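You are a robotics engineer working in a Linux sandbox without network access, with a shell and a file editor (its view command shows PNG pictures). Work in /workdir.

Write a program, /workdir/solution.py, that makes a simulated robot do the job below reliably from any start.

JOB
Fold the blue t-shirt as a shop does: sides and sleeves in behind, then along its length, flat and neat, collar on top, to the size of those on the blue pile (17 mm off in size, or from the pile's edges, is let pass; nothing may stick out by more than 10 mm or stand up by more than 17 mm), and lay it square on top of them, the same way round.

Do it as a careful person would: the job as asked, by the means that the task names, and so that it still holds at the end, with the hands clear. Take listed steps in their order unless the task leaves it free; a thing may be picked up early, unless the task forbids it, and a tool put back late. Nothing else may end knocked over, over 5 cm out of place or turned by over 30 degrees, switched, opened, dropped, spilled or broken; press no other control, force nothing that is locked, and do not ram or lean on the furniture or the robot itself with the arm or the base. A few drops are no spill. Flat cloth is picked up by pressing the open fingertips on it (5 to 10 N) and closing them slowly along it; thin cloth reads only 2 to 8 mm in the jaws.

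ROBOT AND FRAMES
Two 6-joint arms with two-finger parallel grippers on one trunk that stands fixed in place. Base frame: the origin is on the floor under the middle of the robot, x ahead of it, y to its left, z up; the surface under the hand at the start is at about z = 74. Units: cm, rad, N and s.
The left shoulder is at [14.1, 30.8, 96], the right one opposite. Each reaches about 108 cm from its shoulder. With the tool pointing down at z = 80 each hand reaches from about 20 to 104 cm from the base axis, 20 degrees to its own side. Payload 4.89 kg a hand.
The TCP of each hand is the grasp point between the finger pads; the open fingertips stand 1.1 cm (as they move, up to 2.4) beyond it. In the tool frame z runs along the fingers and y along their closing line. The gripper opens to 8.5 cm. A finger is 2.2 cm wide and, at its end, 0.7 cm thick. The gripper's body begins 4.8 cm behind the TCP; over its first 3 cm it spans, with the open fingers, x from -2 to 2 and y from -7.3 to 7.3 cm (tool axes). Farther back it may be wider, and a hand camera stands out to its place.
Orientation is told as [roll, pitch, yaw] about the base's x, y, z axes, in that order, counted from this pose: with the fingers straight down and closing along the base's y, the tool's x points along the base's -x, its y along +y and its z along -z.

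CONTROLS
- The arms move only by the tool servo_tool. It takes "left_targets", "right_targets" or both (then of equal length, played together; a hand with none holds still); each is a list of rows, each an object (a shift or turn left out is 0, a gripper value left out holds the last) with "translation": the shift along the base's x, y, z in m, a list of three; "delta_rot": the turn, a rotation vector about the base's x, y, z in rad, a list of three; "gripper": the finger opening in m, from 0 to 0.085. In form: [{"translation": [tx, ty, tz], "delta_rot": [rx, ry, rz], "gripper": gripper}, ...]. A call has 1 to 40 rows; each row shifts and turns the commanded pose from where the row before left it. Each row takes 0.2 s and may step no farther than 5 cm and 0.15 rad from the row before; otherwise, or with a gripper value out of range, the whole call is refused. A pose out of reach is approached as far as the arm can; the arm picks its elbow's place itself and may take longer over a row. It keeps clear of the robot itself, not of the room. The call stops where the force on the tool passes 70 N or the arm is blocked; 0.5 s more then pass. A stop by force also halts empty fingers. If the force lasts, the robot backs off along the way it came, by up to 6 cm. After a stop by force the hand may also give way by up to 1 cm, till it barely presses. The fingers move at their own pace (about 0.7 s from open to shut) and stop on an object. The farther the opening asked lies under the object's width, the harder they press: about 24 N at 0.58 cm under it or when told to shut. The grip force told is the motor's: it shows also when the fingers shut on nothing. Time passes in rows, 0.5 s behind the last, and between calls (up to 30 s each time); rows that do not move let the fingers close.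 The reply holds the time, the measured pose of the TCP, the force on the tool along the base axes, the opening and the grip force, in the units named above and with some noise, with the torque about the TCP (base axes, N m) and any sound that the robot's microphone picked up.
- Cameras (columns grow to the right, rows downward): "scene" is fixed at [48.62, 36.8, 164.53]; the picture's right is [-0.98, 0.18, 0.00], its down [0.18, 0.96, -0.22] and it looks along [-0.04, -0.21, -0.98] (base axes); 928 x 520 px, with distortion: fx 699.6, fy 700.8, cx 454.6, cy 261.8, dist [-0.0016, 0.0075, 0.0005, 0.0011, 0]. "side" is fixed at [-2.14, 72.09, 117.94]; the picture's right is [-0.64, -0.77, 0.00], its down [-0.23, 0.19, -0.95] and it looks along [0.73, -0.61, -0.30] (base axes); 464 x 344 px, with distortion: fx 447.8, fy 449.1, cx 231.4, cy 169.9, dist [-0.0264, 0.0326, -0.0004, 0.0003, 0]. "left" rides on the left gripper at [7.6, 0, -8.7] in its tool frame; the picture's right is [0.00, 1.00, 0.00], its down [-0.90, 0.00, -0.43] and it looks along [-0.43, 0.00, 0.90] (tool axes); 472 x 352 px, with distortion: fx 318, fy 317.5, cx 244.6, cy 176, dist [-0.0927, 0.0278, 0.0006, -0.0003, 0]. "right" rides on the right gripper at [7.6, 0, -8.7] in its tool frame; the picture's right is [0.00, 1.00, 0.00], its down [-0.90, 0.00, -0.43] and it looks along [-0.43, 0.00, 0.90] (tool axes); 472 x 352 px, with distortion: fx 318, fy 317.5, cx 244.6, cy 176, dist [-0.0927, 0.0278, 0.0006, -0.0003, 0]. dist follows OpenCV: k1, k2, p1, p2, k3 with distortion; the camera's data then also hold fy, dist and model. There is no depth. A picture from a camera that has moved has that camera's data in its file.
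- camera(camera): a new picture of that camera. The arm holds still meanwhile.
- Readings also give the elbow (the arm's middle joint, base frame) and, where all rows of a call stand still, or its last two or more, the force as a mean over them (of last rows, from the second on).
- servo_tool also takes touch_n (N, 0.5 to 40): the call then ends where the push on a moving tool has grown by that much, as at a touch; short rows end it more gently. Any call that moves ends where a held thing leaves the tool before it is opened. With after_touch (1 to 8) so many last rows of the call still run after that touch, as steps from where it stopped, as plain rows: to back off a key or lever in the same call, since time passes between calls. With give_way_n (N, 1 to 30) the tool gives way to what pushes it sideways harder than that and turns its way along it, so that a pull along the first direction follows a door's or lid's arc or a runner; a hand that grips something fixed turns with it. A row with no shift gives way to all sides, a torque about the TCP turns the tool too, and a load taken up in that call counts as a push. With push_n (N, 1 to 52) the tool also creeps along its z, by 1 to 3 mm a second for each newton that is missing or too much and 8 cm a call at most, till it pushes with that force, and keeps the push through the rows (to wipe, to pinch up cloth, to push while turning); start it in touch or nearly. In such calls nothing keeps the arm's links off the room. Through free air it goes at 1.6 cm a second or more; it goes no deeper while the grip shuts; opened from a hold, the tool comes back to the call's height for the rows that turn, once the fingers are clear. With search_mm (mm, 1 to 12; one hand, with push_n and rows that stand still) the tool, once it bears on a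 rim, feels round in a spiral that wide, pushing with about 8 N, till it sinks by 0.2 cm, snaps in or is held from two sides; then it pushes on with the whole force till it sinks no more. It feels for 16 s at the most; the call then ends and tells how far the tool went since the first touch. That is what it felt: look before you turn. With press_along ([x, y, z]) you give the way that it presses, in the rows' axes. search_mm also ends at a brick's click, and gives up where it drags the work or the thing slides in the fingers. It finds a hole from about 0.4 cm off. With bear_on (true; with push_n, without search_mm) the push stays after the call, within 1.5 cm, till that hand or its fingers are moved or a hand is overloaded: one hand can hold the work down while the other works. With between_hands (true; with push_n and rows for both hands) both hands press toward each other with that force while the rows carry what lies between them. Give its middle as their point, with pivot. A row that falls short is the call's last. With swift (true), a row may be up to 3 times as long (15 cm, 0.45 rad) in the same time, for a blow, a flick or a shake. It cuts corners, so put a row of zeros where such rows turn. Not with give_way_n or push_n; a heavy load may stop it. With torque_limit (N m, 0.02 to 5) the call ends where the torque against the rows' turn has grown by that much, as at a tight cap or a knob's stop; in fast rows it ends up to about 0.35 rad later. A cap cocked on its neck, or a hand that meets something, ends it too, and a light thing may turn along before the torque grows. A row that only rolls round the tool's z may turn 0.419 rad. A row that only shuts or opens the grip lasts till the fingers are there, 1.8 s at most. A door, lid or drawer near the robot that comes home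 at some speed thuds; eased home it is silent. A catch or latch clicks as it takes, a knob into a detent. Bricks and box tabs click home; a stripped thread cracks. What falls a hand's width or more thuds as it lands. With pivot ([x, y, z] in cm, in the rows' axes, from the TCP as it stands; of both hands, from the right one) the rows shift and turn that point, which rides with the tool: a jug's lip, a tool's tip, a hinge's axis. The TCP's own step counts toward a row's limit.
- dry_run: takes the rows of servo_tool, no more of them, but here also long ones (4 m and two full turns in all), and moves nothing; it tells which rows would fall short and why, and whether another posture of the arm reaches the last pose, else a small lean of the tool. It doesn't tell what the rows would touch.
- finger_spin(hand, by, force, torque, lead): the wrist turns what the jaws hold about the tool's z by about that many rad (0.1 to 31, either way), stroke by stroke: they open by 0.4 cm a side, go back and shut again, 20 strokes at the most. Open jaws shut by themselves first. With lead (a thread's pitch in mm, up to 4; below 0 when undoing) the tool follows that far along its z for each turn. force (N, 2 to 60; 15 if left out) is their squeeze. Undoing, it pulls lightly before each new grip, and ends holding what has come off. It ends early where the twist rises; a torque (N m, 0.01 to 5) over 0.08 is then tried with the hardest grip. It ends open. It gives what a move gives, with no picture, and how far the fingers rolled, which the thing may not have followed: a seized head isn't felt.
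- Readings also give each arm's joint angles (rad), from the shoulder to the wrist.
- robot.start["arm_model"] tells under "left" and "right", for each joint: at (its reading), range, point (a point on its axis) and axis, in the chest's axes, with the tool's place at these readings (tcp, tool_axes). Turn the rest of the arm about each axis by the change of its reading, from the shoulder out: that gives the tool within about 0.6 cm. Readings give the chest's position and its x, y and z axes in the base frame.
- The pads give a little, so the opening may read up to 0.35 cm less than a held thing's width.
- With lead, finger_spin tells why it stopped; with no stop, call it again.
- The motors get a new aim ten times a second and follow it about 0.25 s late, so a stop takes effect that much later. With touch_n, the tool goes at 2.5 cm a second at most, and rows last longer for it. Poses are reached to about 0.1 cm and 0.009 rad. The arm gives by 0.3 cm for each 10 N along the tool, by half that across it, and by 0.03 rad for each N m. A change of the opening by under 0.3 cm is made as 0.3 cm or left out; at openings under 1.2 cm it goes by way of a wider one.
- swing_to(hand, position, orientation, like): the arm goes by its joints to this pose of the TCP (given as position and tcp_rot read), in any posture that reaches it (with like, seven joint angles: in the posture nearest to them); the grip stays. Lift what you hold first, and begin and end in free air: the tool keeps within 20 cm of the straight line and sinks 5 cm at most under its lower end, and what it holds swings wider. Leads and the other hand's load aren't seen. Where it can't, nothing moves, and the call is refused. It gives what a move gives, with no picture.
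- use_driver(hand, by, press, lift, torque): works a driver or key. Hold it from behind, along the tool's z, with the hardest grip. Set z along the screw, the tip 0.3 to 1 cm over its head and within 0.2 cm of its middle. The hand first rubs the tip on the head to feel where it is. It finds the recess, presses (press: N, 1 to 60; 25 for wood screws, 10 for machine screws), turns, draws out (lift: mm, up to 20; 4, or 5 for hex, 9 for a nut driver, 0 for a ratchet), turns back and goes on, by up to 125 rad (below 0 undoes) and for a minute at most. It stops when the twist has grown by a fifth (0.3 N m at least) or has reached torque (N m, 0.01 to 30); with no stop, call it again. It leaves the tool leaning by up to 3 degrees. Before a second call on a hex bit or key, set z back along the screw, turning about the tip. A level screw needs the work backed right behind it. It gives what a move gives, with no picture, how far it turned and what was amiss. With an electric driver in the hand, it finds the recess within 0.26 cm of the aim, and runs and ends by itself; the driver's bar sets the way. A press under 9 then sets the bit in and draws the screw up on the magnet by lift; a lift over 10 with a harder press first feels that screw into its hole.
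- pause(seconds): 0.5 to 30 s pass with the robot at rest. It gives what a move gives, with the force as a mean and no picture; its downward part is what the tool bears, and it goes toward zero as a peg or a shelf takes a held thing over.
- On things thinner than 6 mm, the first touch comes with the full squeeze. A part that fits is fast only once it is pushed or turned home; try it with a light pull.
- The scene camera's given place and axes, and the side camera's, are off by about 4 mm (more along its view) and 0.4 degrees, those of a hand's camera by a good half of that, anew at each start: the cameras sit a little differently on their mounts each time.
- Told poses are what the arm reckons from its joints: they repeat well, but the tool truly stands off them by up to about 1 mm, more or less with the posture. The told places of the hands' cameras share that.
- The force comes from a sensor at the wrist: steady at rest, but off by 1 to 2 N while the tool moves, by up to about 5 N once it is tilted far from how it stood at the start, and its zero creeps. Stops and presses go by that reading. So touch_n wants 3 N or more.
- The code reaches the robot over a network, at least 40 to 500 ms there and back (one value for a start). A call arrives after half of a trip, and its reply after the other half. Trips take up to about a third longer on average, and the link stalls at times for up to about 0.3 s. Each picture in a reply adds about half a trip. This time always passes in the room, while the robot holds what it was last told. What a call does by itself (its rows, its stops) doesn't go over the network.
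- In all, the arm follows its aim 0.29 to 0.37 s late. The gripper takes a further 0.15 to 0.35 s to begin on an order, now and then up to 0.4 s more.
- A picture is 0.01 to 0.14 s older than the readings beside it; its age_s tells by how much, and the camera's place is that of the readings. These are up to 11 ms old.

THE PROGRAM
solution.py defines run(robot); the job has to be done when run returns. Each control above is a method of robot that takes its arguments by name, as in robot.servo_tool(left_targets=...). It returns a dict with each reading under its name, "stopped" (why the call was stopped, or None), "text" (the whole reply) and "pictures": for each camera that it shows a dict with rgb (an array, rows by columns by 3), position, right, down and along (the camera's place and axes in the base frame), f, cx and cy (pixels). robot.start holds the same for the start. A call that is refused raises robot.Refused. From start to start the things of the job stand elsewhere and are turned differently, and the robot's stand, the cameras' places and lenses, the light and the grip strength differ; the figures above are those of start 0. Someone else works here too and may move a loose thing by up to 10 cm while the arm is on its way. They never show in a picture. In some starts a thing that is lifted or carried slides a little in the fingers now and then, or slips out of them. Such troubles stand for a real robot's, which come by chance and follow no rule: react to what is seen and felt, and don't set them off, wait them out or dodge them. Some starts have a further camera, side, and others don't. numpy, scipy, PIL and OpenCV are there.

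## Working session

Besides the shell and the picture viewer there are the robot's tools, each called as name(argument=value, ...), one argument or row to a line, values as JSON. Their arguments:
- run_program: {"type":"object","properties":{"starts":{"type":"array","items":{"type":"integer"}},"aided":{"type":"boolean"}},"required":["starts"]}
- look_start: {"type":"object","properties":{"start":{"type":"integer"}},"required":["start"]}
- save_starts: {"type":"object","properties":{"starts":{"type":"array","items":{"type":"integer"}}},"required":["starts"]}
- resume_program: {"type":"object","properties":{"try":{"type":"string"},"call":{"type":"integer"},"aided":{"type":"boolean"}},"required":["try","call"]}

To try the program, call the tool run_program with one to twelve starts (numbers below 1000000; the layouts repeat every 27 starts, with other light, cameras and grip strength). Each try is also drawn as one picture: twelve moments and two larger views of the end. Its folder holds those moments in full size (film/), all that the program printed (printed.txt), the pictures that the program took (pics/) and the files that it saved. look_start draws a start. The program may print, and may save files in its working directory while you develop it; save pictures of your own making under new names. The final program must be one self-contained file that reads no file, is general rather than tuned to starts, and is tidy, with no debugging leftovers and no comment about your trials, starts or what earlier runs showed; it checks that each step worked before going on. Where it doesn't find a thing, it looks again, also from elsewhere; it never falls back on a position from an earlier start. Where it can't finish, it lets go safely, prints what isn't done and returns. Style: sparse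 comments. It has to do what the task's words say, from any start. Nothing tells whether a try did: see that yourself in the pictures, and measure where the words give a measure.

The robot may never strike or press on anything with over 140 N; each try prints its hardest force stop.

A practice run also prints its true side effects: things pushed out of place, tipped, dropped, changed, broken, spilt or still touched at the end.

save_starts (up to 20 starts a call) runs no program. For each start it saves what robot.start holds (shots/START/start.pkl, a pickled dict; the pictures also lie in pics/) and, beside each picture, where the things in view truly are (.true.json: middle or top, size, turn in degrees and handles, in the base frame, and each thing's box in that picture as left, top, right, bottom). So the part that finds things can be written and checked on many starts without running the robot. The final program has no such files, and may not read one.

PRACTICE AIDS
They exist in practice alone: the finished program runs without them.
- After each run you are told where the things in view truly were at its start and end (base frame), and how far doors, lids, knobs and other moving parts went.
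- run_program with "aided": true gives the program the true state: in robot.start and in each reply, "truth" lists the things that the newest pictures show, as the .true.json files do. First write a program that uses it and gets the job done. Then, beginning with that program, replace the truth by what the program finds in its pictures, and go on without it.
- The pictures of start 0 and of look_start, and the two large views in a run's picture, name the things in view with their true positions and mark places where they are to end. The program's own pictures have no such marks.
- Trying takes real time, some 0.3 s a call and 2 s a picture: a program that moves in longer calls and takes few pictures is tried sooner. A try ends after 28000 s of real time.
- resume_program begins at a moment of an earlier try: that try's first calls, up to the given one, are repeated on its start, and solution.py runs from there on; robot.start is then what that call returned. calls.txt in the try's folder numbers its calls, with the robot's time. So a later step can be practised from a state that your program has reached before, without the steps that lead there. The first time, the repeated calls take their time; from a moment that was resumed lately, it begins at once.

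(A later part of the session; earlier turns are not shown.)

View /workdir/tmp/s1.png

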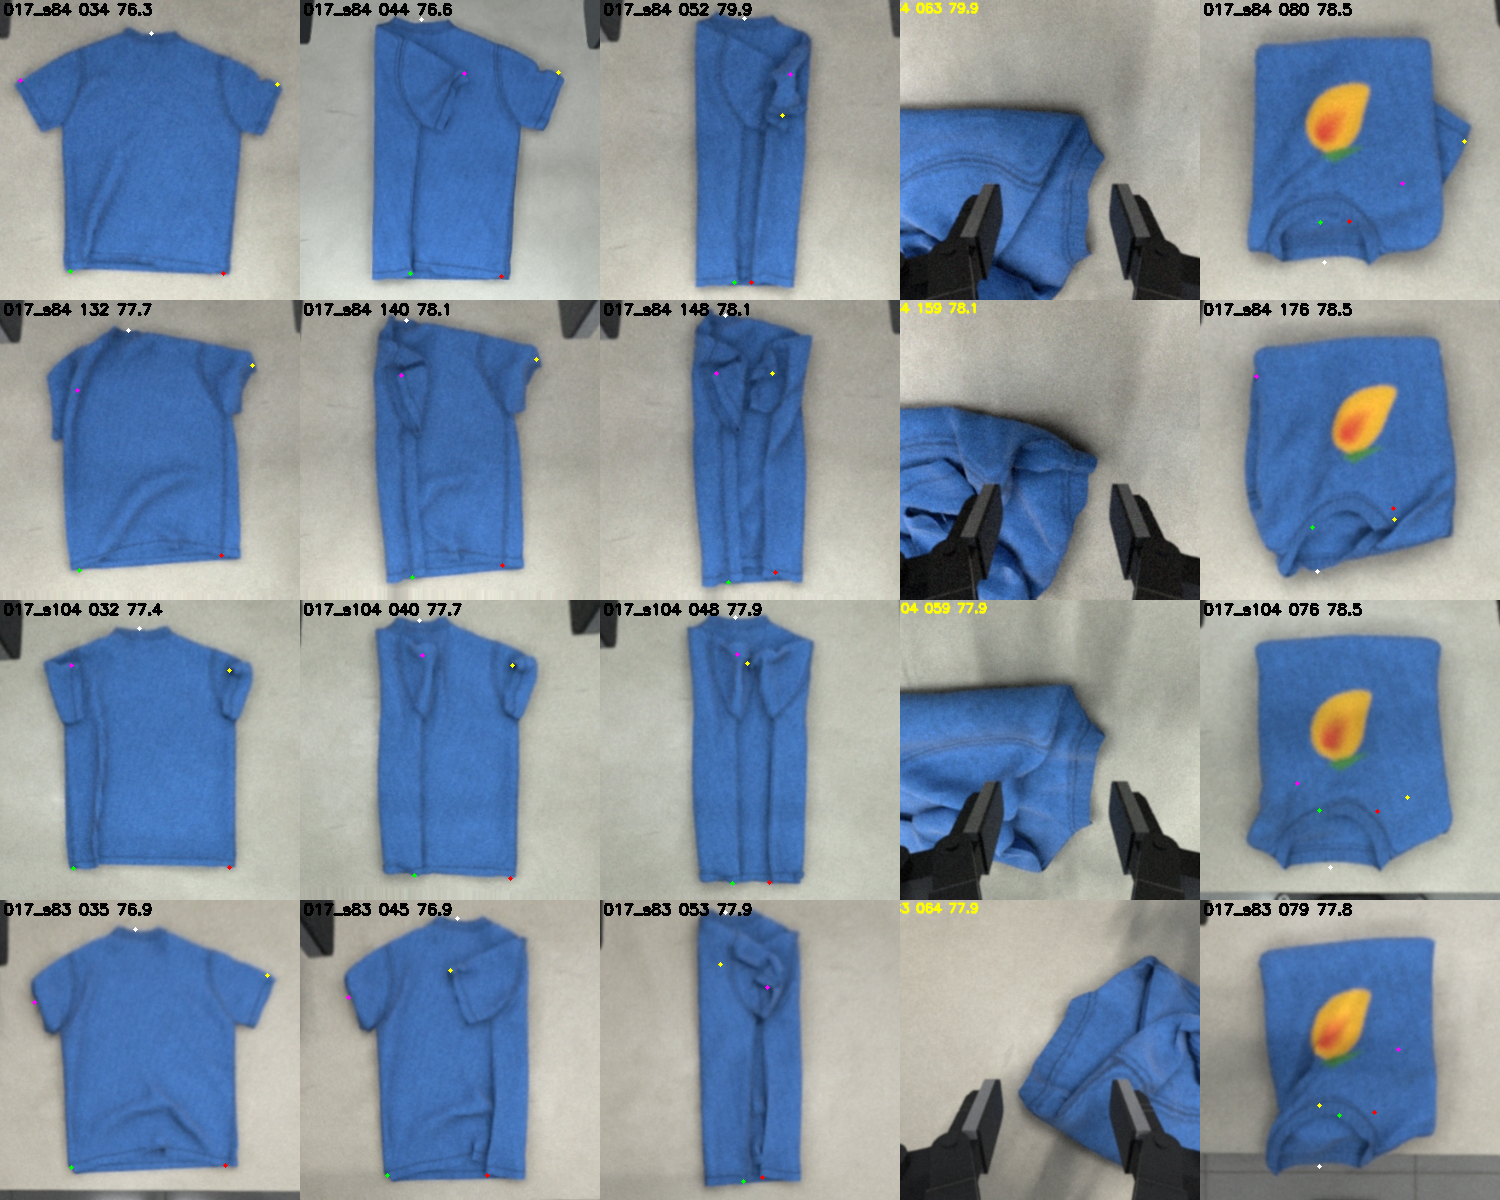

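```bash
cd /workdir; ls; ls src src/tmp tmp 2>/dev/null; wc -l src/*.py; cat src/c_job.py
```

```text
__pycache__
dev
pics
runs
shots
solution.py
src
start0
tmp
src:
a_rig.py
b_sight.py
c_job.py
dev.py
mk.sh
mock.py
stereo.py
v1.py
view.py

tmp:
a.png
a1.py
a2.py
a3.py
a4.py
a5.py
b.png
ed.py
m1.txt
m2.txt
mock
o1.png
o2.png
ortho.py
overview.py
rebuild.py
s.png
s1.png
s2.png
t1.py
t10.py
t11.py
t12.py
t13.py
t2.py
t3.py
t4.py
t5.py
t6.py
t7.py
t8.py
t9.py
tab.py
  309 src/a_rig.py
  164 src/b_sight.py
  549 src/c_job.py
   85 src/dev.py
  103 src/mock.py
   34 src/stereo.py
   23 src/v1.py
   75 src/view.py
 1342 total


SHIRT_LENGTH = 42.5
HEM_WIDTH = 30.8
SIDE_ALLOWANCE = -0.5
TAPER = 1.0
LENGTH_ALLOWANCE = 1.6
SIDE_FOLD = dict(bite=1.8, opening=2.8, scoop=0.1)
SIDE_WIPE = (1.35, 1.9)
LENGTH_FOLD = dict(bite=4.0, opening=5.2, scoop=0.15, wipe=2.2)
DRAG = dict(bite=3.5, opening=5.5, tilt=0.5, offset=-0.5, height=6.2, lag=1.1)
DRIFT = 0.35
UNWIND = 0.3
FIRST = 1


def stances(across, twists=(0.0,)):
    """(cost, R) for tools that close about along across, upright or leant about that line."""
    for twist, lean, half in itertools.product(twists, np.arange(-4, 5), (0, np.pi)):
        yaw = wrap(bearing(across) - np.pi / 2 + twist + half)
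        yield abs(twist) + 0.25 * abs(lean) + 0.08 * abs(yaw), spin(UP, yaw) @ DOWN @ spin([0, 1, 0], 0.16 * lean)


def pinch_job(xy, inward, opening, level=0.0):
    """Ways that pinch the cloth at xy, that far above the table, and lift it."""
    job = []
    for cost, R in stances(inward, (0, 0.3, -0.3, 0.6, -0.6, 0.9, -0.9, 1.25, -1.25, 1.57)):
        poses = footing(xy, R, opening), footing(xy, R), footing(xy, R)
        job.append((cost, [(p + (level + lift) * UP, R) for (p, _), lift in zip(poses, (0, 0, 7))]))
    return job


def fold_job(edge, inward, beyond, drift, land, bite, opening, scoop, wipe):
    """Ways that pinch the cloth's edge, take it over a crease that far in and stroke it down."""
    grip, arm = edge + bite * inward, beyond - bite
    axis = cross(at(inward, 0), -UP)
    job = []
    for (cost, upright), last in itertools.product(stances(inward, (0, 0.25, -0.25, 0.5, -0.5)), (0.5, 0.2, -0.1)):
        closing = upright[:2, 1] * np.sign(upright[:2, 1] @ inward)
        R = spin(cross(at(closing, 0), UP), scoop) @ upright
        floor = TABLE + 1.1 * abs(upright[2, 0])
        way = [footing(grip - (opening / 2 - 1.5 * scoop) * closing, R, opening), footing(grip - 0.15 * closing, R)]
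        for s in np.linspace(0, 1, 7)[1:]:
            cos = np.cos(np.pi * s)
            xy = grip + arm * (1 - cos * (0.75 + 0.25 * abs(cos))) * inward + min(2 * s, 1) * drift
            way.append(tip_pose(at(xy, floor + 0.8 * arm * np.sin(np.pi * s) + land * s), spin(axis, s * (last + scoop)) @ R))
        R = spin(axis, min(last, 0)) @ upright
        way += [tip_pose(at(xy + d * inward, floor + z), R) for d, z in ((0, wipe), (bite + 1.5, wipe), (bite + 2.5, 6))]
        job.append((cost + 2 * (0.5 - last), way))
    return job


def lies_flat(patch, shirt):
    shoulders = patch.extent(shirt, 1, 1, [-12, -7.5, -4, 4, 7.5, 12]) / SHIRT_LENGTH
    sleeves = [patch.extent(shirt, 0, side, np.arange(26, 34)).max() for side in (1, -1)]
    log("flat?", shirt.width, shirt.length, shoulders, np.array(sleeves), patch.area)  #D
    return (patch.motif is None and abs(shirt.along[0]) > 0.96 and abs(shirt.width - HEM_WIDTH) < 1.5
            and min(sleeves) > 0.4 * SHIRT_LENGTH and (shoulders > [0.85, 0.89, 0.94, 0.94, 0.89, 0.85]).all())


def loose_corners(patch, trail):
    """Two corners of a shirt that was laid down trailing that way, at the end that hung free."""
    tips = patch.tips()
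    for angles in ((0.8, -0.8), (0, 1.75)) if trail is not None else ():
        corners = [tips[(tips @ heading(bearing(trail) + angle)).argmax()] for angle in angles]
        if norm(corners[0] - corners[1]) > 20:
            return corners
    return patch.ends()


class Folder:
    def __init__(self, robot):
        self.rig = Rig(robot)
        self.edge = self.pile = self.spot = self.seen_at = self.trail = None
        self.plain = {}

    # Looking

    def plan(self, hand, middle, z, hide_pile=True, pic=None, **size):
        rig = self.rig
        pic = pic or rig.picture(hand)
        blocks = finger_blocks(rig.pose(hand), rig.last[hand + "_opening"])
        if hide_pile and self.pile:
            blocks.append(np.array([at(xy, h) for xy in self.pile.corners(1.2) for h in (TABLE, self.pile.top)]))
        plan = Plan(pic, unhidden(pic, blocks), middle, z, self.plain.get(hand), **size)
        self.plain[hand] = plan.plain
        return plan

    def viewpoint(self, hand, target, height, ahead=AHEAD):
        """(how far it stands back, pose) of the nearest view from above that the hand can take."""
        home = unit(self.rig.arm[hand].base[:2] - target)
        for back in sorted(np.arange(-20, 70, 2.0), key=abs):
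            p, R = camera_pose(at(target + back * home, TABLE + height), at(target + 0.12 * height * ahead, TABLE), ahead)
            if all(self.rig.balls(hand, (p + d * at(-home, 1), R)) is not None for d in (-1, 1)):
                return abs(back), (p, R)
        return np.inf, self.rig.home(hand)

    def look(self, target, height, z, ahead=AHEAD, **options):
        """Looks down on a place with one hand while the other keeps out of the way."""
        views = {hand: self.viewpoint(hand, target, height, ahead) for hand in HANDS}
        hand = min(HANDS, key=lambda h: views[h][0] - 0.1 * SIDE[h] * (target[1] + 12))
        self.rig.travel({hand: views[hand][1], OTHER[hand]: self.rig.home(OTHER[hand], target[1])}, grip=OPEN)
        return self.plan(hand, target, z, **options)

    def find(self, guess, height, z, what="shirt", **options):
        """The patch of cloth nearest to guess, looked at again from elsewhere till all of it shows."""
        for rise, shift in ((0, (0, 0)), (4, (0, 0)), (10, (4, -6)), (16, (-4, 8))):
            patches = self.look(guess + shift, min(height + rise, 72), z, **options).patches()
            if patches:
                patch = min(patches, key=lambda p: norm(p.middle - guess))
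                if patch.whole:
                    return patch
                guess = patch.middle
        if not patches:
            raise Trouble(f"the {what} is not to be seen")
        return patch

    def shirt(self, height=62.0, z=0.4):
        patch = self.find(self.seen_at, height, TABLE + z)
        self.seen_at = patch.middle
        return patch

    def survey(self):
        """Finds the table's near edge, the pile and the loose shirt, and picks the spot to work on."""
        things, edges = [], []
        for out, left, right in ((0, 50, -10), (34, 50, -10), (22, 85, 20), (22, 5, -60)):
            x = max(38.0, self.edge + out) if self.edge else 38.0 + out / 2
            places = {"left": np.array([x, left]), "right": np.array([x, right])}
            self.rig.travel({hand: self.viewpoint(hand, places[hand], 62.0)[1] for hand in HANDS}, grip=OPEN)
            for hand in HANDS:
                pic = self.rig.picture(hand)
                edges.append(self.plan(hand, places[hand] + [12, 0], TABLE, pic=pic, half=48, cell=0.4).near_edge())
                things += self.plan(hand, places[hand] + [12, 0], TABLE + 4, pic=pic, half=56, cell=0.3).patches()
            log("survey", np.array(edges), [(np.round(t.middle).tolist(), int(t.area), bool(t.whole), t.motif is not None, round(float(t.squareness), 2)) for t in things])  #D
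            if max(edges)[0] > 0.1:
                self.edge = max(edges)[1]
                self.rig.wall = self.edge + FREE_DEPTH
            pile = max((t for t in things if t.motif is not None), key=lambda t: t.squareness + t.whole, default=None)
            loose = [t for t in things if pile and norm(t.middle - pile.middle) > 17]
            if self.edge and loose:
                self.seen_at = max(loose, key=lambda t: t.area).middle
                self.measure_pile(pile.middle)
                y = min(0.0, self.pile.corners()[:, 1].min() - 29)
                clear_of_arms = 18 + np.sqrt(max(29 ** 2 - max(30 - abs(y), 0) ** 2, 16 ** 2))
                self.spot = np.array([max(np.clip(46, self.edge + 2.5, self.edge + 9), clear_of_arms), y])
                log("edge, spot", self.edge, self.spot)  #D
                return
        raise Trouble("the table, the pile and the shirt were not all found")

    def measure_pile(self, guess):
        """Measures the pile's top shirt; its height comes from two views of its motif."""
        def view(target, height, z, **options):
            patch = self.find(target, height, z, "pile", hide_pile=False, **options)
            if patch.motif is None:
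                raise Trouble("the pile's top shirt doesn't show")
            return patch

        if self.pile is None:
            aside = self.look(guess + [0, -16], 50.0, TABLE + 5, hide_pile=False).patches()
            above = view(guess, 50.0, TABLE + 5)
            aside = [p for p in aside if p.motif is not None and norm(p.motif - above.motif) < 6]
            if not aside:
                raise Trouble("the pile's height can't be told")
            top = crossing(above, aside[0])[2] + 0.7
            box = above.box(above.middle - above.motif)
        else:
            top, box = self.pile.top, self.pile
        for _ in range(3):
            patch = view(box.middle, top - TABLE + 34, top - 1.7, ahead=box.along if box.along[0] > 0 else -box.along)
            before, box = box, patch.box(patch.middle - patch.motif)
            if norm(box.middle - before.middle) < 3:
                break
        box.top = top
        self.pile = box
        self.rig.pile = Box(box.middle, box.along, box.width + 1.5, box.length + 1.5, top)
        log("pile", box.middle, np.degrees(bearing(box.along)), box.width, box.length, top, box.local(patch.motif))  #D

    def unmoved(self, patch, hand, xy):
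        """Tells whether the cloth under the hand still lies as it did in patch."""
        plan = self.plan(hand, xy, patch.plan.z, half=10)
        near = plan.seen & (norm(plan.xy - xy) < 5.5)
        changed = (plan.cloth != (patch.plan.sample(patch.mask, plan.xy) > 0.5))[near]
        log("changed", float(changed.mean()) if changed.size else None, changed.size)  #D
        return changed.sum() <= 0.3 * changed.size

    # Handling

    def grasp(self, ways, opening, patch=None, push=6.5, least=0.08):
        """Presses the open fingertips on the first pose of each way and shuts them on the way to the second."""
        rig = self.rig
        others = {OTHER[h]: rig.park(h, way) for h, way in ways.items()}
        rig.travel({**others, **{h: (way[0][0] + 6 * UP, way[0][1]) for h, way in ways.items()}}, grip=opening)
        hand, way = next(iter(ways.items()))
        if patch and not self.unmoved(patch, hand, way[1][0][:2]):
            return norm(self.shirt().middle - patch.middle) < 1.2 and self.grasp(ways, opening, None, push, least)
        zero = {h: rig.push(h) for h in ways}
        rig.move({h: [(way[0][0] + d * UP, way[0][1]) for d in (1.0, 0.12)] for h, way in ways.items()}, speed=2.5)
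        widths = np.linspace(opening, 0, 6)
        rows = {}
        for h, ((p, R), (q, _), *_) in ways.items():
            down = np.clip(0.035 * (push - rig.push(h) + zero[h]), -0.8, 0.25)
            tips = np.linspace(p + tip_length(opening) * R[:, 2], q + tip_length(0) * R[:, 2], 6)
            shifts = np.diff(tips - tip_length(widths)[:, None] * R[:, 2], axis=0) + 1e-3 * UP
            rows[h] = [{"translation": [0, 0, -down / 100]},
                       *({"translation": (d / 100).tolist(), "gripper": w / 100} for d, w in zip(shifts, widths[1:])), STILL]
        rig.servo(rows)
        if all(rig.holds(h, least) for h in ways):
            return True
        self.let_go(ways, opening)
        return False

    def let_go(self, hands, opening=4.0):
        poses = {h: self.rig.pose(h) for h in hands}
        self.rig.move({h: [(p + d * UP, R) for d in (0.1, 0.2, 0.3, 0.4, 6)] for h, (p, R) in poses.items()}, grip=opening)

    def set_down(self):
        """Lowers what the hands still hold, drawing it out along the table, and lets it go."""
        rig = self.rig
        poses = {h: rig.pose(h) for h in HANDS if rig.holds(h)}
        self.trail = None
        if poses:
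            x, _, z = np.mean([p for p, _ in poses.values()], 0)
            drop = max(z - self.pile.top - 4, 0)
            sweep = np.clip(x + 0.8 * drop * np.sign(self.spot[0] + 21 - x), self.spot[0], max(x, self.spot[0] + 36)) - x
            rig.move({h: [rig.reaching(h, p + [sweep if drop else 0, 0, -drop], R)] for h, (p, R) in poses.items()})
            self.let_go(poses)

    def carry(self, ways, speed, **options):
        """Moves hands that hold cloth and checks that they still do."""
        arrived = self.rig.move(ways, speed, **options)
        if not all(map(self.rig.holds, ways)) or not (arrived or "touch_n" in options):
            self.set_down()
            raise Trouble("the shirt slipped from the fingers or the arm was stopped")

    def release(self, ways, opening=3.0):
        """Opens the fingers and goes on through the last three poses of each way."""
        self.rig.move({h: [self.rig.pose(h)] * 3 + way[-3:] for h, way in ways.items()}, speed=1.5, grip=opening)

    def stroke(self, jobs, patch, opening, speed):
        """Makes a fold; tells whether the cloth was there to be pinched."""
        ways = self.rig.choose(jobs)
        if ways is None:
            raise Trouble("the hands can't reach the fold")
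        if not self.grasp(ways, opening, patch):
            return False
        self.carry({h: way[2:-3] for h, way in ways.items()}, speed)
        self.release(ways)
        return True

    def slide(self, box, path, turn=0.0, thick=3.0):
        """Presses on cloth with open fingers and slides it, turning it by turn, with its middle along path."""
        rig = self.rig
        shares = np.cumsum(norm(np.diff([box.middle, *path], axis=0)) + 0.1)
        shares /= shares[-1]
        best = np.inf, None, None
        for hand, back, side, start in itertools.product(HANDS, (0, 3, 6), (0, 1), np.arange(-6, 7) * np.pi / 6):
            whole = turn - side * 2 * np.pi * np.sign(turn)
            over = UNWIND * np.clip(whole / 0.6, -1, 1)
            yaw = rig.arm[hand].swing(at(path[-1], 0), DOWN) + start - whole
            cost = 0.1 * back + 0.4 * abs(whole) + 0.03 * abs(start - whole / 2) - 0.004 * SIDE[hand] * path[-1][1]
            way = []
            for xy, turned in zip([box.middle, *path, path[-1]], [0, *(whole + over) * shares, whole]):
                p = at(xy - back * heading(bearing(box.along) + turned), TABLE + 2.2)
                if cost >= best[0] or abs(yaw + turned - rig.arm[hand].swing(p, DOWN)) > 2.8:
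                    break
                p, R = rig.reaching(hand, p, spin(UP, yaw + turned) @ DOWN)
                if rig.balls(hand, (p, R)) is None:
                    break
< truncated lines 334-356 >
...held = {h: rig.pose(h) for h in HANDS}
        line = (held["left"][0] - held["right"][0])[:2]
        yaws = {h: np.clip(wrap(yaw_of(R) + np.pi / 2 - bearing(line)), -2.2, 2.2) for h, (_, R) in held.items()}
        near, y = self.spot
        length, widest = (SHIRT_LENGTH - 3.5, HEM_WIDTH + 0.4) if by_hem else (SHIRT_LENGTH - 4.5, 48)
        end = near + (2 if way < 0 else length + 4)
        begin, top = end - way * (length + 9), TABLE + length + 5
        dip = by_hem and way < 0

        def both(x, z, span, lean=0.0):
            keys = {}
            for h in HANDS:
                for back in np.arange(0, 30):
                    p = np.array([x + back * np.sign(60 - x), y + SIDE[h] * span / 2, z])
                    keys[h] = rig.reaching(h, p, pointing([lean, 0, -1], yaws[h]))
                    if rig.balls(h, keys[h]) is not None:
                        break
            if abs(keys["left"][0][0] - keys["right"][0][0]) > 0.5:
                return both(max((key[0][0] for key in keys.values()), key=lambda k: abs(k - x)), z, span, lean)
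            return keys

        def follow(*keys, speed=4.4, **options):
            self.carry({h: [key[h] for key in keys] for h in HANDS}, speed, **options)

        x = np.clip(near + 18 if dip else begin, 50, 78)
        follow({h: rig.reaching(h, p + 14 * UP, R) for h, (p, R) in held.items()}, both(x, top, norm(line)), speed=4.8)
        follow({h: (at([p[0], y + SIDE[h] * widest / 2], p[2]), R) for h in HANDS for p, R in [rig.pose(h)]}, speed=0.35, touch_n=3.5)
        span = norm(rig.pose("left")[0] - rig.pose("right")[0]) - 0.8
        log("span", span, way, by_hem)  #D
        keys = [both(x + 4, top - 5, span), both(begin - 2, top - 25, span, -0.1)] if dip else []
        follow(*keys, both(begin, top, span), both(begin + way * 4, top - 5, span),
               both(begin + way * (0.55 * length + 4), top - 5 - length / 2, span, -way * 0.2),
               both(end - way * 4, TABLE + 5, span, -way * 0.5), both(end, TABLE + 3, span, -way * 0.5))
        if dip:
            keys = [both(end + way * d, TABLE + z, span) for d, z in ((-1.2, 3.2), (3, 3.2), (4, 9))]
            self.release({h: [key[h] for key in keys] for h in HANDS})
        else:
            rig.servo({h: [dict(STILL, gripper=0.035), STILL, STILL] for h in HANDS})
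            rig.move({h: [key] for h, key in both(end + way * 3, TABLE + 9, span, -way * 0.5).items()})
        self.trail = -way * AHEAD

    def lay_by(self, patch, spots, by_hem=False):
        """Lays the shirt anew by two spots (place, way inward), front down if that shows; tells whether it did."""
        ways = self.rig.choose([pinch_job(xy, inward, 4.0) for xy, inward in spots])
        if ways is None:
            self.shove(patch)
        if ways is None or not self.grasp(ways, 4.0, patch):
            return False
        left, right = (ways[h][1][0][:2] for h in HANDS)
        body_ahead = perp(left - right) @ (patch.middle - right) < 0
        self.seen_at = self.spot + [SHIRT_LENGTH / 2, 0]
        self.hang_and_lay(-1 if by_hem and body_ahead == (patch.motif is None) else 1, by_hem)
        return True

    def shove(self, patch):
        """Slides the shirt toward the middle of the spot."""
        way = self.spot + [SHIRT_LENGTH / 2, 0] - patch.middle
        self.slide(Box(patch.middle, AHEAD), [patch.middle + unit(way) * np.clip(norm(way), 7, 22)], thick=8)

    def spread(self, afresh):
        """Lays the shirt out flat on its front; gives its patch and box."""
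        by_hem = 0
        for attempt in range(14):
            patch = self.shirt(50.0, 0.8) if attempt == 0 else self.shirt(64.0)
            hems = patch.hems() if patch.area > 0.35 * SHIRT_LENGTH ** 2 else []
            fit, hem = max(hems, key=lambda option: option[0] - 0.01 * abs(option[1].width - HEM_WIDTH), default=(0, None))
            log("spread", attempt, patch.area, np.array([e[0] for e in hems[:3]]), fit, patch.motif, patch.outline[:, 0].min() - self.edge)  #D
            placed = norm(patch.middle - self.spot - [SHIRT_LENGTH / 2, 0]) < 9 and (attempt > 0 or not afresh)
            if placed and fit > 0.86 and lies_flat(patch, patch.spread(hem)):
                return patch, patch.spread(hem)
            try:
                if patch.outline[:, 0].min() < self.edge + 0.4:
                    self.shove(patch)
                elif fit > 0.8 and by_hem < (3 if fit > 0.92 else 1):
                    spots = [(patch.corner(hem, side) - 1.9 * side * hem.across, hem.along) for side in (1, -1)]
                    by_hem += self.lay_by(patch, spots, True)
                elif self.lay_by(patch, [(tip + 0.7 * patch.inward(tip), patch.inward(tip)) for tip in loose_corners(patch, self.trail)]):
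                    by_hem = 0
            except Trouble as trouble:
                log("trouble", str(trouble))  #D
                by_hem = 0
        raise Trouble("the shirt could not be spread")

    # Folding

    def half_width(self, v):
        return self.pile.width / 2 + SIDE_ALLOWANCE + TAPER * (v / SHIRT_LENGTH - 0.7)

    def fold_side(self, patch, shirt, side, extra):
        """Folds one side with its sleeve in."""
        rows = np.array([0.047, 0.745]) * SHIRT_LENGTH
        creases = self.half_width(rows) + extra
        inward = -side * shirt.across + TAPER / SHIRT_LENGTH * shirt.along
        for attempt in range(5):
            beyond = patch.extent(shirt, 0, side, rows) - creases
            log("beyond", side, beyond)  #D
            if beyond.max() < 3:
                return patch
            grip = dict(SIDE_FOLD, wipe=SIDE_WIPE[side != FIRST])
            grip.update(bite=grip["bite"] + 0.4 * attempt, opening=grip["opening"] + 0.7 * attempt)
            jobs = [fold_job(shirt.place(side * (crease + b), v), inward, b, way * DRIFT * shirt.along, 1.3, **grip)
                    for v, crease, b, way in zip(rows, creases, beyond, (-1, 1)) if b >= 3]
            kept = patch.extent(shirt, 0, -side, rows), patch.extent(shirt, 1, -1, -side * 5)
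            self.stroke(jobs, patch, grip["opening"], 3.0)
            self.seen_at = shirt.place(0, SHIRT_LENGTH / 2)
            patch = self.shirt(58.0)
            log("kept", patch.extent(shirt, 0, -side, rows) - kept[0], patch.extent(shirt, 1, -1, -side * 5) - kept[1])  #D
            if max(*abs(patch.extent(shirt, 0, -side, rows) - kept[0]), abs(patch.extent(shirt, 1, -1, -side * 5) - kept[1])) > 2.5:
                raise Trouble("the shirt didn't stay in its place while it was folded")
        raise Trouble("a side of the shirt could not be folded in")

    def fold_sides(self, patch, shirt):
        patch = self.fold_side(patch, shirt, FIRST, 0.0)
        rows = np.linspace(0.07, 0.82, 30) * SHIRT_LENGTH
        slope, first = FIRST * np.polyfit(rows, patch.extent(shirt, 0, FIRST, rows) - self.half_width(rows) + SIDE_ALLOWANCE + 0.2, 1)
        log("first crease", slope, first)  #D
        shirt = Box(shirt.place(first, 0), shirt.along + slope * shirt.across)
        patch = self.fold_side(patch, shirt, -FIRST, -0.2)
        return patch, patch.box(shirt.along)

    def fold_length(self, patch, strip):
        """Folds the collar's half over the hem's."""
        for _ in range(4):
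            log("strip", strip.middle, np.degrees(bearing(strip.along)), strip.width, strip.length)  #D
            crease = strip.length / 2 - self.pile.length - LENGTH_ALLOWANCE
            jobs = []
            for side in (1, -1):
                u = side * (min(patch.extent(strip, 0, side, strip.length / 2 - 6), strip.width / 2) - 1.8)
                v = patch.extent(strip, 1, 1, u)
                jobs.append(fold_job(strip.place(u, v), -strip.along, v - crease, side * DRIFT * strip.across, 2.2, **LENGTH_FOLD))
            if self.stroke(jobs, patch, LENGTH_FOLD["opening"], 4.0):
                self.seen_at = strip.place(0, crease - self.pile.length / 2)
                return
            patch = self.shirt(58.0)
            strip = patch.box(strip.along)
        raise Trouble("the shirt could not be folded along its length")

    def folded(self):
        """Looks at the folded shirt and checks its size and shape; gives its patch and box."""
        patch = self.shirt(42.0, 1.4)
        if patch.motif is None:
            raise Trouble("the folded shirt doesn't show its front")
        box = patch.box(patch.middle - patch.motif)
        beyond = (abs(box.local(patch.outline)) - [box.width / 2, box.length / 2]).max()
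        log("package", box.middle, np.degrees(bearing(box.along)), box.width, box.length, box.local(patch.motif), patch.squareness, beyond)  #D
        if max(abs(box.width - self.pile.width), abs(box.length - self.pile.length)) > 1.6 or beyond > 1.5:
            raise Trouble("the folded shirt isn't of the pile's size and shape")
        return patch, box

    # Stacking

    def drag_job(self, box):
        """Ways that pinch the middle of the edge that faces the pile and draw the shirt onto the pile."""
        pile, bite, opening, height = self.pile, DRAG["bite"], DRAG["opening"], DRAG["height"]
        grip = box.place(box.width / 2 - bite, DRAG["offset"])
        end = pile.place(box.width / 2 - bite + DRAG["lag"], DRAG["offset"])
        there = unit(end - grip)
        tips = [at(grip + 0.5 * there, TABLE + 4), at(grip + 3.5 * there, pile.top + 2.3),
                at(grip + (3.5 + 0.8 * height) * there, pile.top + height), at(end - 0.55 * height * there, pile.top + height),
                at(end - 0.15 * height * there, pile.top + 0.9 + 0.35 * height), at(end, pile.top + 1.6)]
        job = []
        for tilt, side, lean in itertools.product(np.arange(0.2, 0.65, 0.1), (1, -1), np.arange(-3, 4) * 0.16):
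            R, S = (pointing(at(lean * b.along - np.tan(t) * b.across, -1), bearing(b.across) + side * np.pi / 2)
                    for b, t in ((box, tilt), (pile, min(tilt, 0.35))))
            way = [footing(grip + (opening / 2 * np.cos(tilt) - 0.5) * box.across, R, opening), footing(grip + 0.3 * box.across, R)]
            way += [tip_pose(tip, R if i < 3 else S) for i, tip in enumerate(tips)]
            way += [(way[-1][0] + at(d * pile.across, z), S) for d, z in ((-0.45, 0.25), (-0.4, 0.4), (1.5, 6))]
            job.append((abs(tilt - DRAG["tilt"]) + abs(lean) + 0.02 * abs(yaw_of(R)), way))
        return job

    def stage(self, box):
        """How far to the right of the pile's middle the shirt must lie for a hand to draw it onto the pile."""
        for reach in (self.pile.width + box.width) / 2 + np.arange(7, 14, 0.5):
            places = [Box(self.pile.place(d - reach, 0), self.pile.along, box.width, box.length) for d in (-0.8, 0.8)]
            if all(self.rig.choose([self.drag_job(place)]) for place in places):
                return reach
        raise Trouble("there is no room to draw the shirt onto the pile")

    def line_up(self):
        """Turns the folded shirt the pile's way round and slides it beside the pile; gives its patch, box and the way on."""
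        patch, box = self.folded()
        for _ in range(6):
            pile, reach = self.pile, self.stage(box)
            u, v = pile.local(box.middle)
            turn = wrap(bearing(pile.along) - bearing(box.along))
            log("off stage", u + reach, v, turn, reach)  #D
            if abs(v) < 1.2 and abs(turn) < 0.05 and abs(u + reach) < 3:
                ways = self.rig.choose([self.drag_job(box)])
                if ways:
                    return patch, box, ways
            angle = np.arctan2(v, -u)
            first = np.sign(angle) * max(abs(angle) - np.arccos(min(reach / np.hypot(u, v), 1)), 0)
            path = [pile.place(-reach * np.cos(a), reach * np.sin(a)) for a in np.linspace(first, 0, 1 + int(abs(first) / 0.2 + 0.8))]
            there = path[0] - box.middle
            if abs(turn) > 0.6:
                path, there = [], unit(there) * np.clip(norm(there) - 5, 0, 16)
            self.slide(box, [*np.linspace(box.middle, box.middle + there, 6)[1:], *path[1:]], turn)
            if path:
                self.measure_pile(pile.middle)
            patch, box = self.folded()
        raise Trouble("the folded shirt could not be lined up with the pile")

    def stack(self):
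        for least in (0.55, 0.5, 0.45, 0.3):
            patch, box, ways = self.line_up()
            if self.grasp(ways, DRAG["opening"], patch, push=5.0, least=least):
                self.carry({h: way[2:-3] for h, way in ways.items()}, 2.5)
                self.release(ways, 3.5)
                if self.lies_square(box.local(patch.motif)):
                    return
                self.take_off()
                raise Trouble("the shirt didn't lie square on the pile")
        raise Trouble("the folded shirt could not be pinched")

    def lies_square(self, motif):
        """Tells whether the shirt, whose motif lay at that place of its box, lies on the pile within its edges."""
        pile = self.pile
        patch = self.find(pile.middle, pile.top - TABLE + 36, pile.top + 1.4, hide_pile=False, ahead=pile.along)
        beyond = (abs(pile.local(patch.outline)) - [pile.width / 2, pile.length / 2]).max()
        box = patch.box(pile.along)  #D
        log("on pile", pile.local(box.middle), np.degrees(wrap(bearing(box.along) - bearing(pile.along))), box.width, box.length, patch.motif is not None and pile.local(patch.motif) - motif, beyond)  #D
        return patch.motif is not None and beyond < 2.2 and abs(pile.local(patch.motif) - motif).max() < 2.0

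    def take_off(self):
        """Draws the shirt off the pile to the free part of the table."""
        pile = self.pile
        ways = self.rig.choose([pinch_job(pile.place(4 - pile.width / 2, 0), pile.across, 4.0, pile.top - TABLE + 0.5)])
        for _ in range(3):
            if ways and self.grasp(ways, 4.0):
                (hand, way), = ways.items()
                goal = pile.middle + 48 * unit(self.spot + [12, -10] - pile.middle)
                self.carry({hand: [way[2], self.rig.reaching(hand, at(goal, pile.top + 8), way[2][1])]}, 3.5)
                self.set_down()
                self.seen_at = goal
                return self.measure_pile(pile.middle)
        raise Trouble("the shirt lies askew on the pile and can't be taken off")

    def work(self):
        self.survey()
        for attempt in range(4):
            try:
                patch, shirt = self.spread(afresh=attempt > 0)
                self.fold_length(*self.fold_sides(patch, shirt))
                return self.stack()
            except Trouble as trouble:
                log("again:", str(trouble))  #D
                self.set_down()
                if attempt == 3:
                    raise


def run(robot):
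    folder = Folder(robot)
    try:
        folder.work()
    except (Trouble, robot.Refused) as trouble:
        folder.set_down()
        print("Not done:", trouble)
    folder.rig.travel({hand: folder.rig.home(hand) for hand in HANDS})
```

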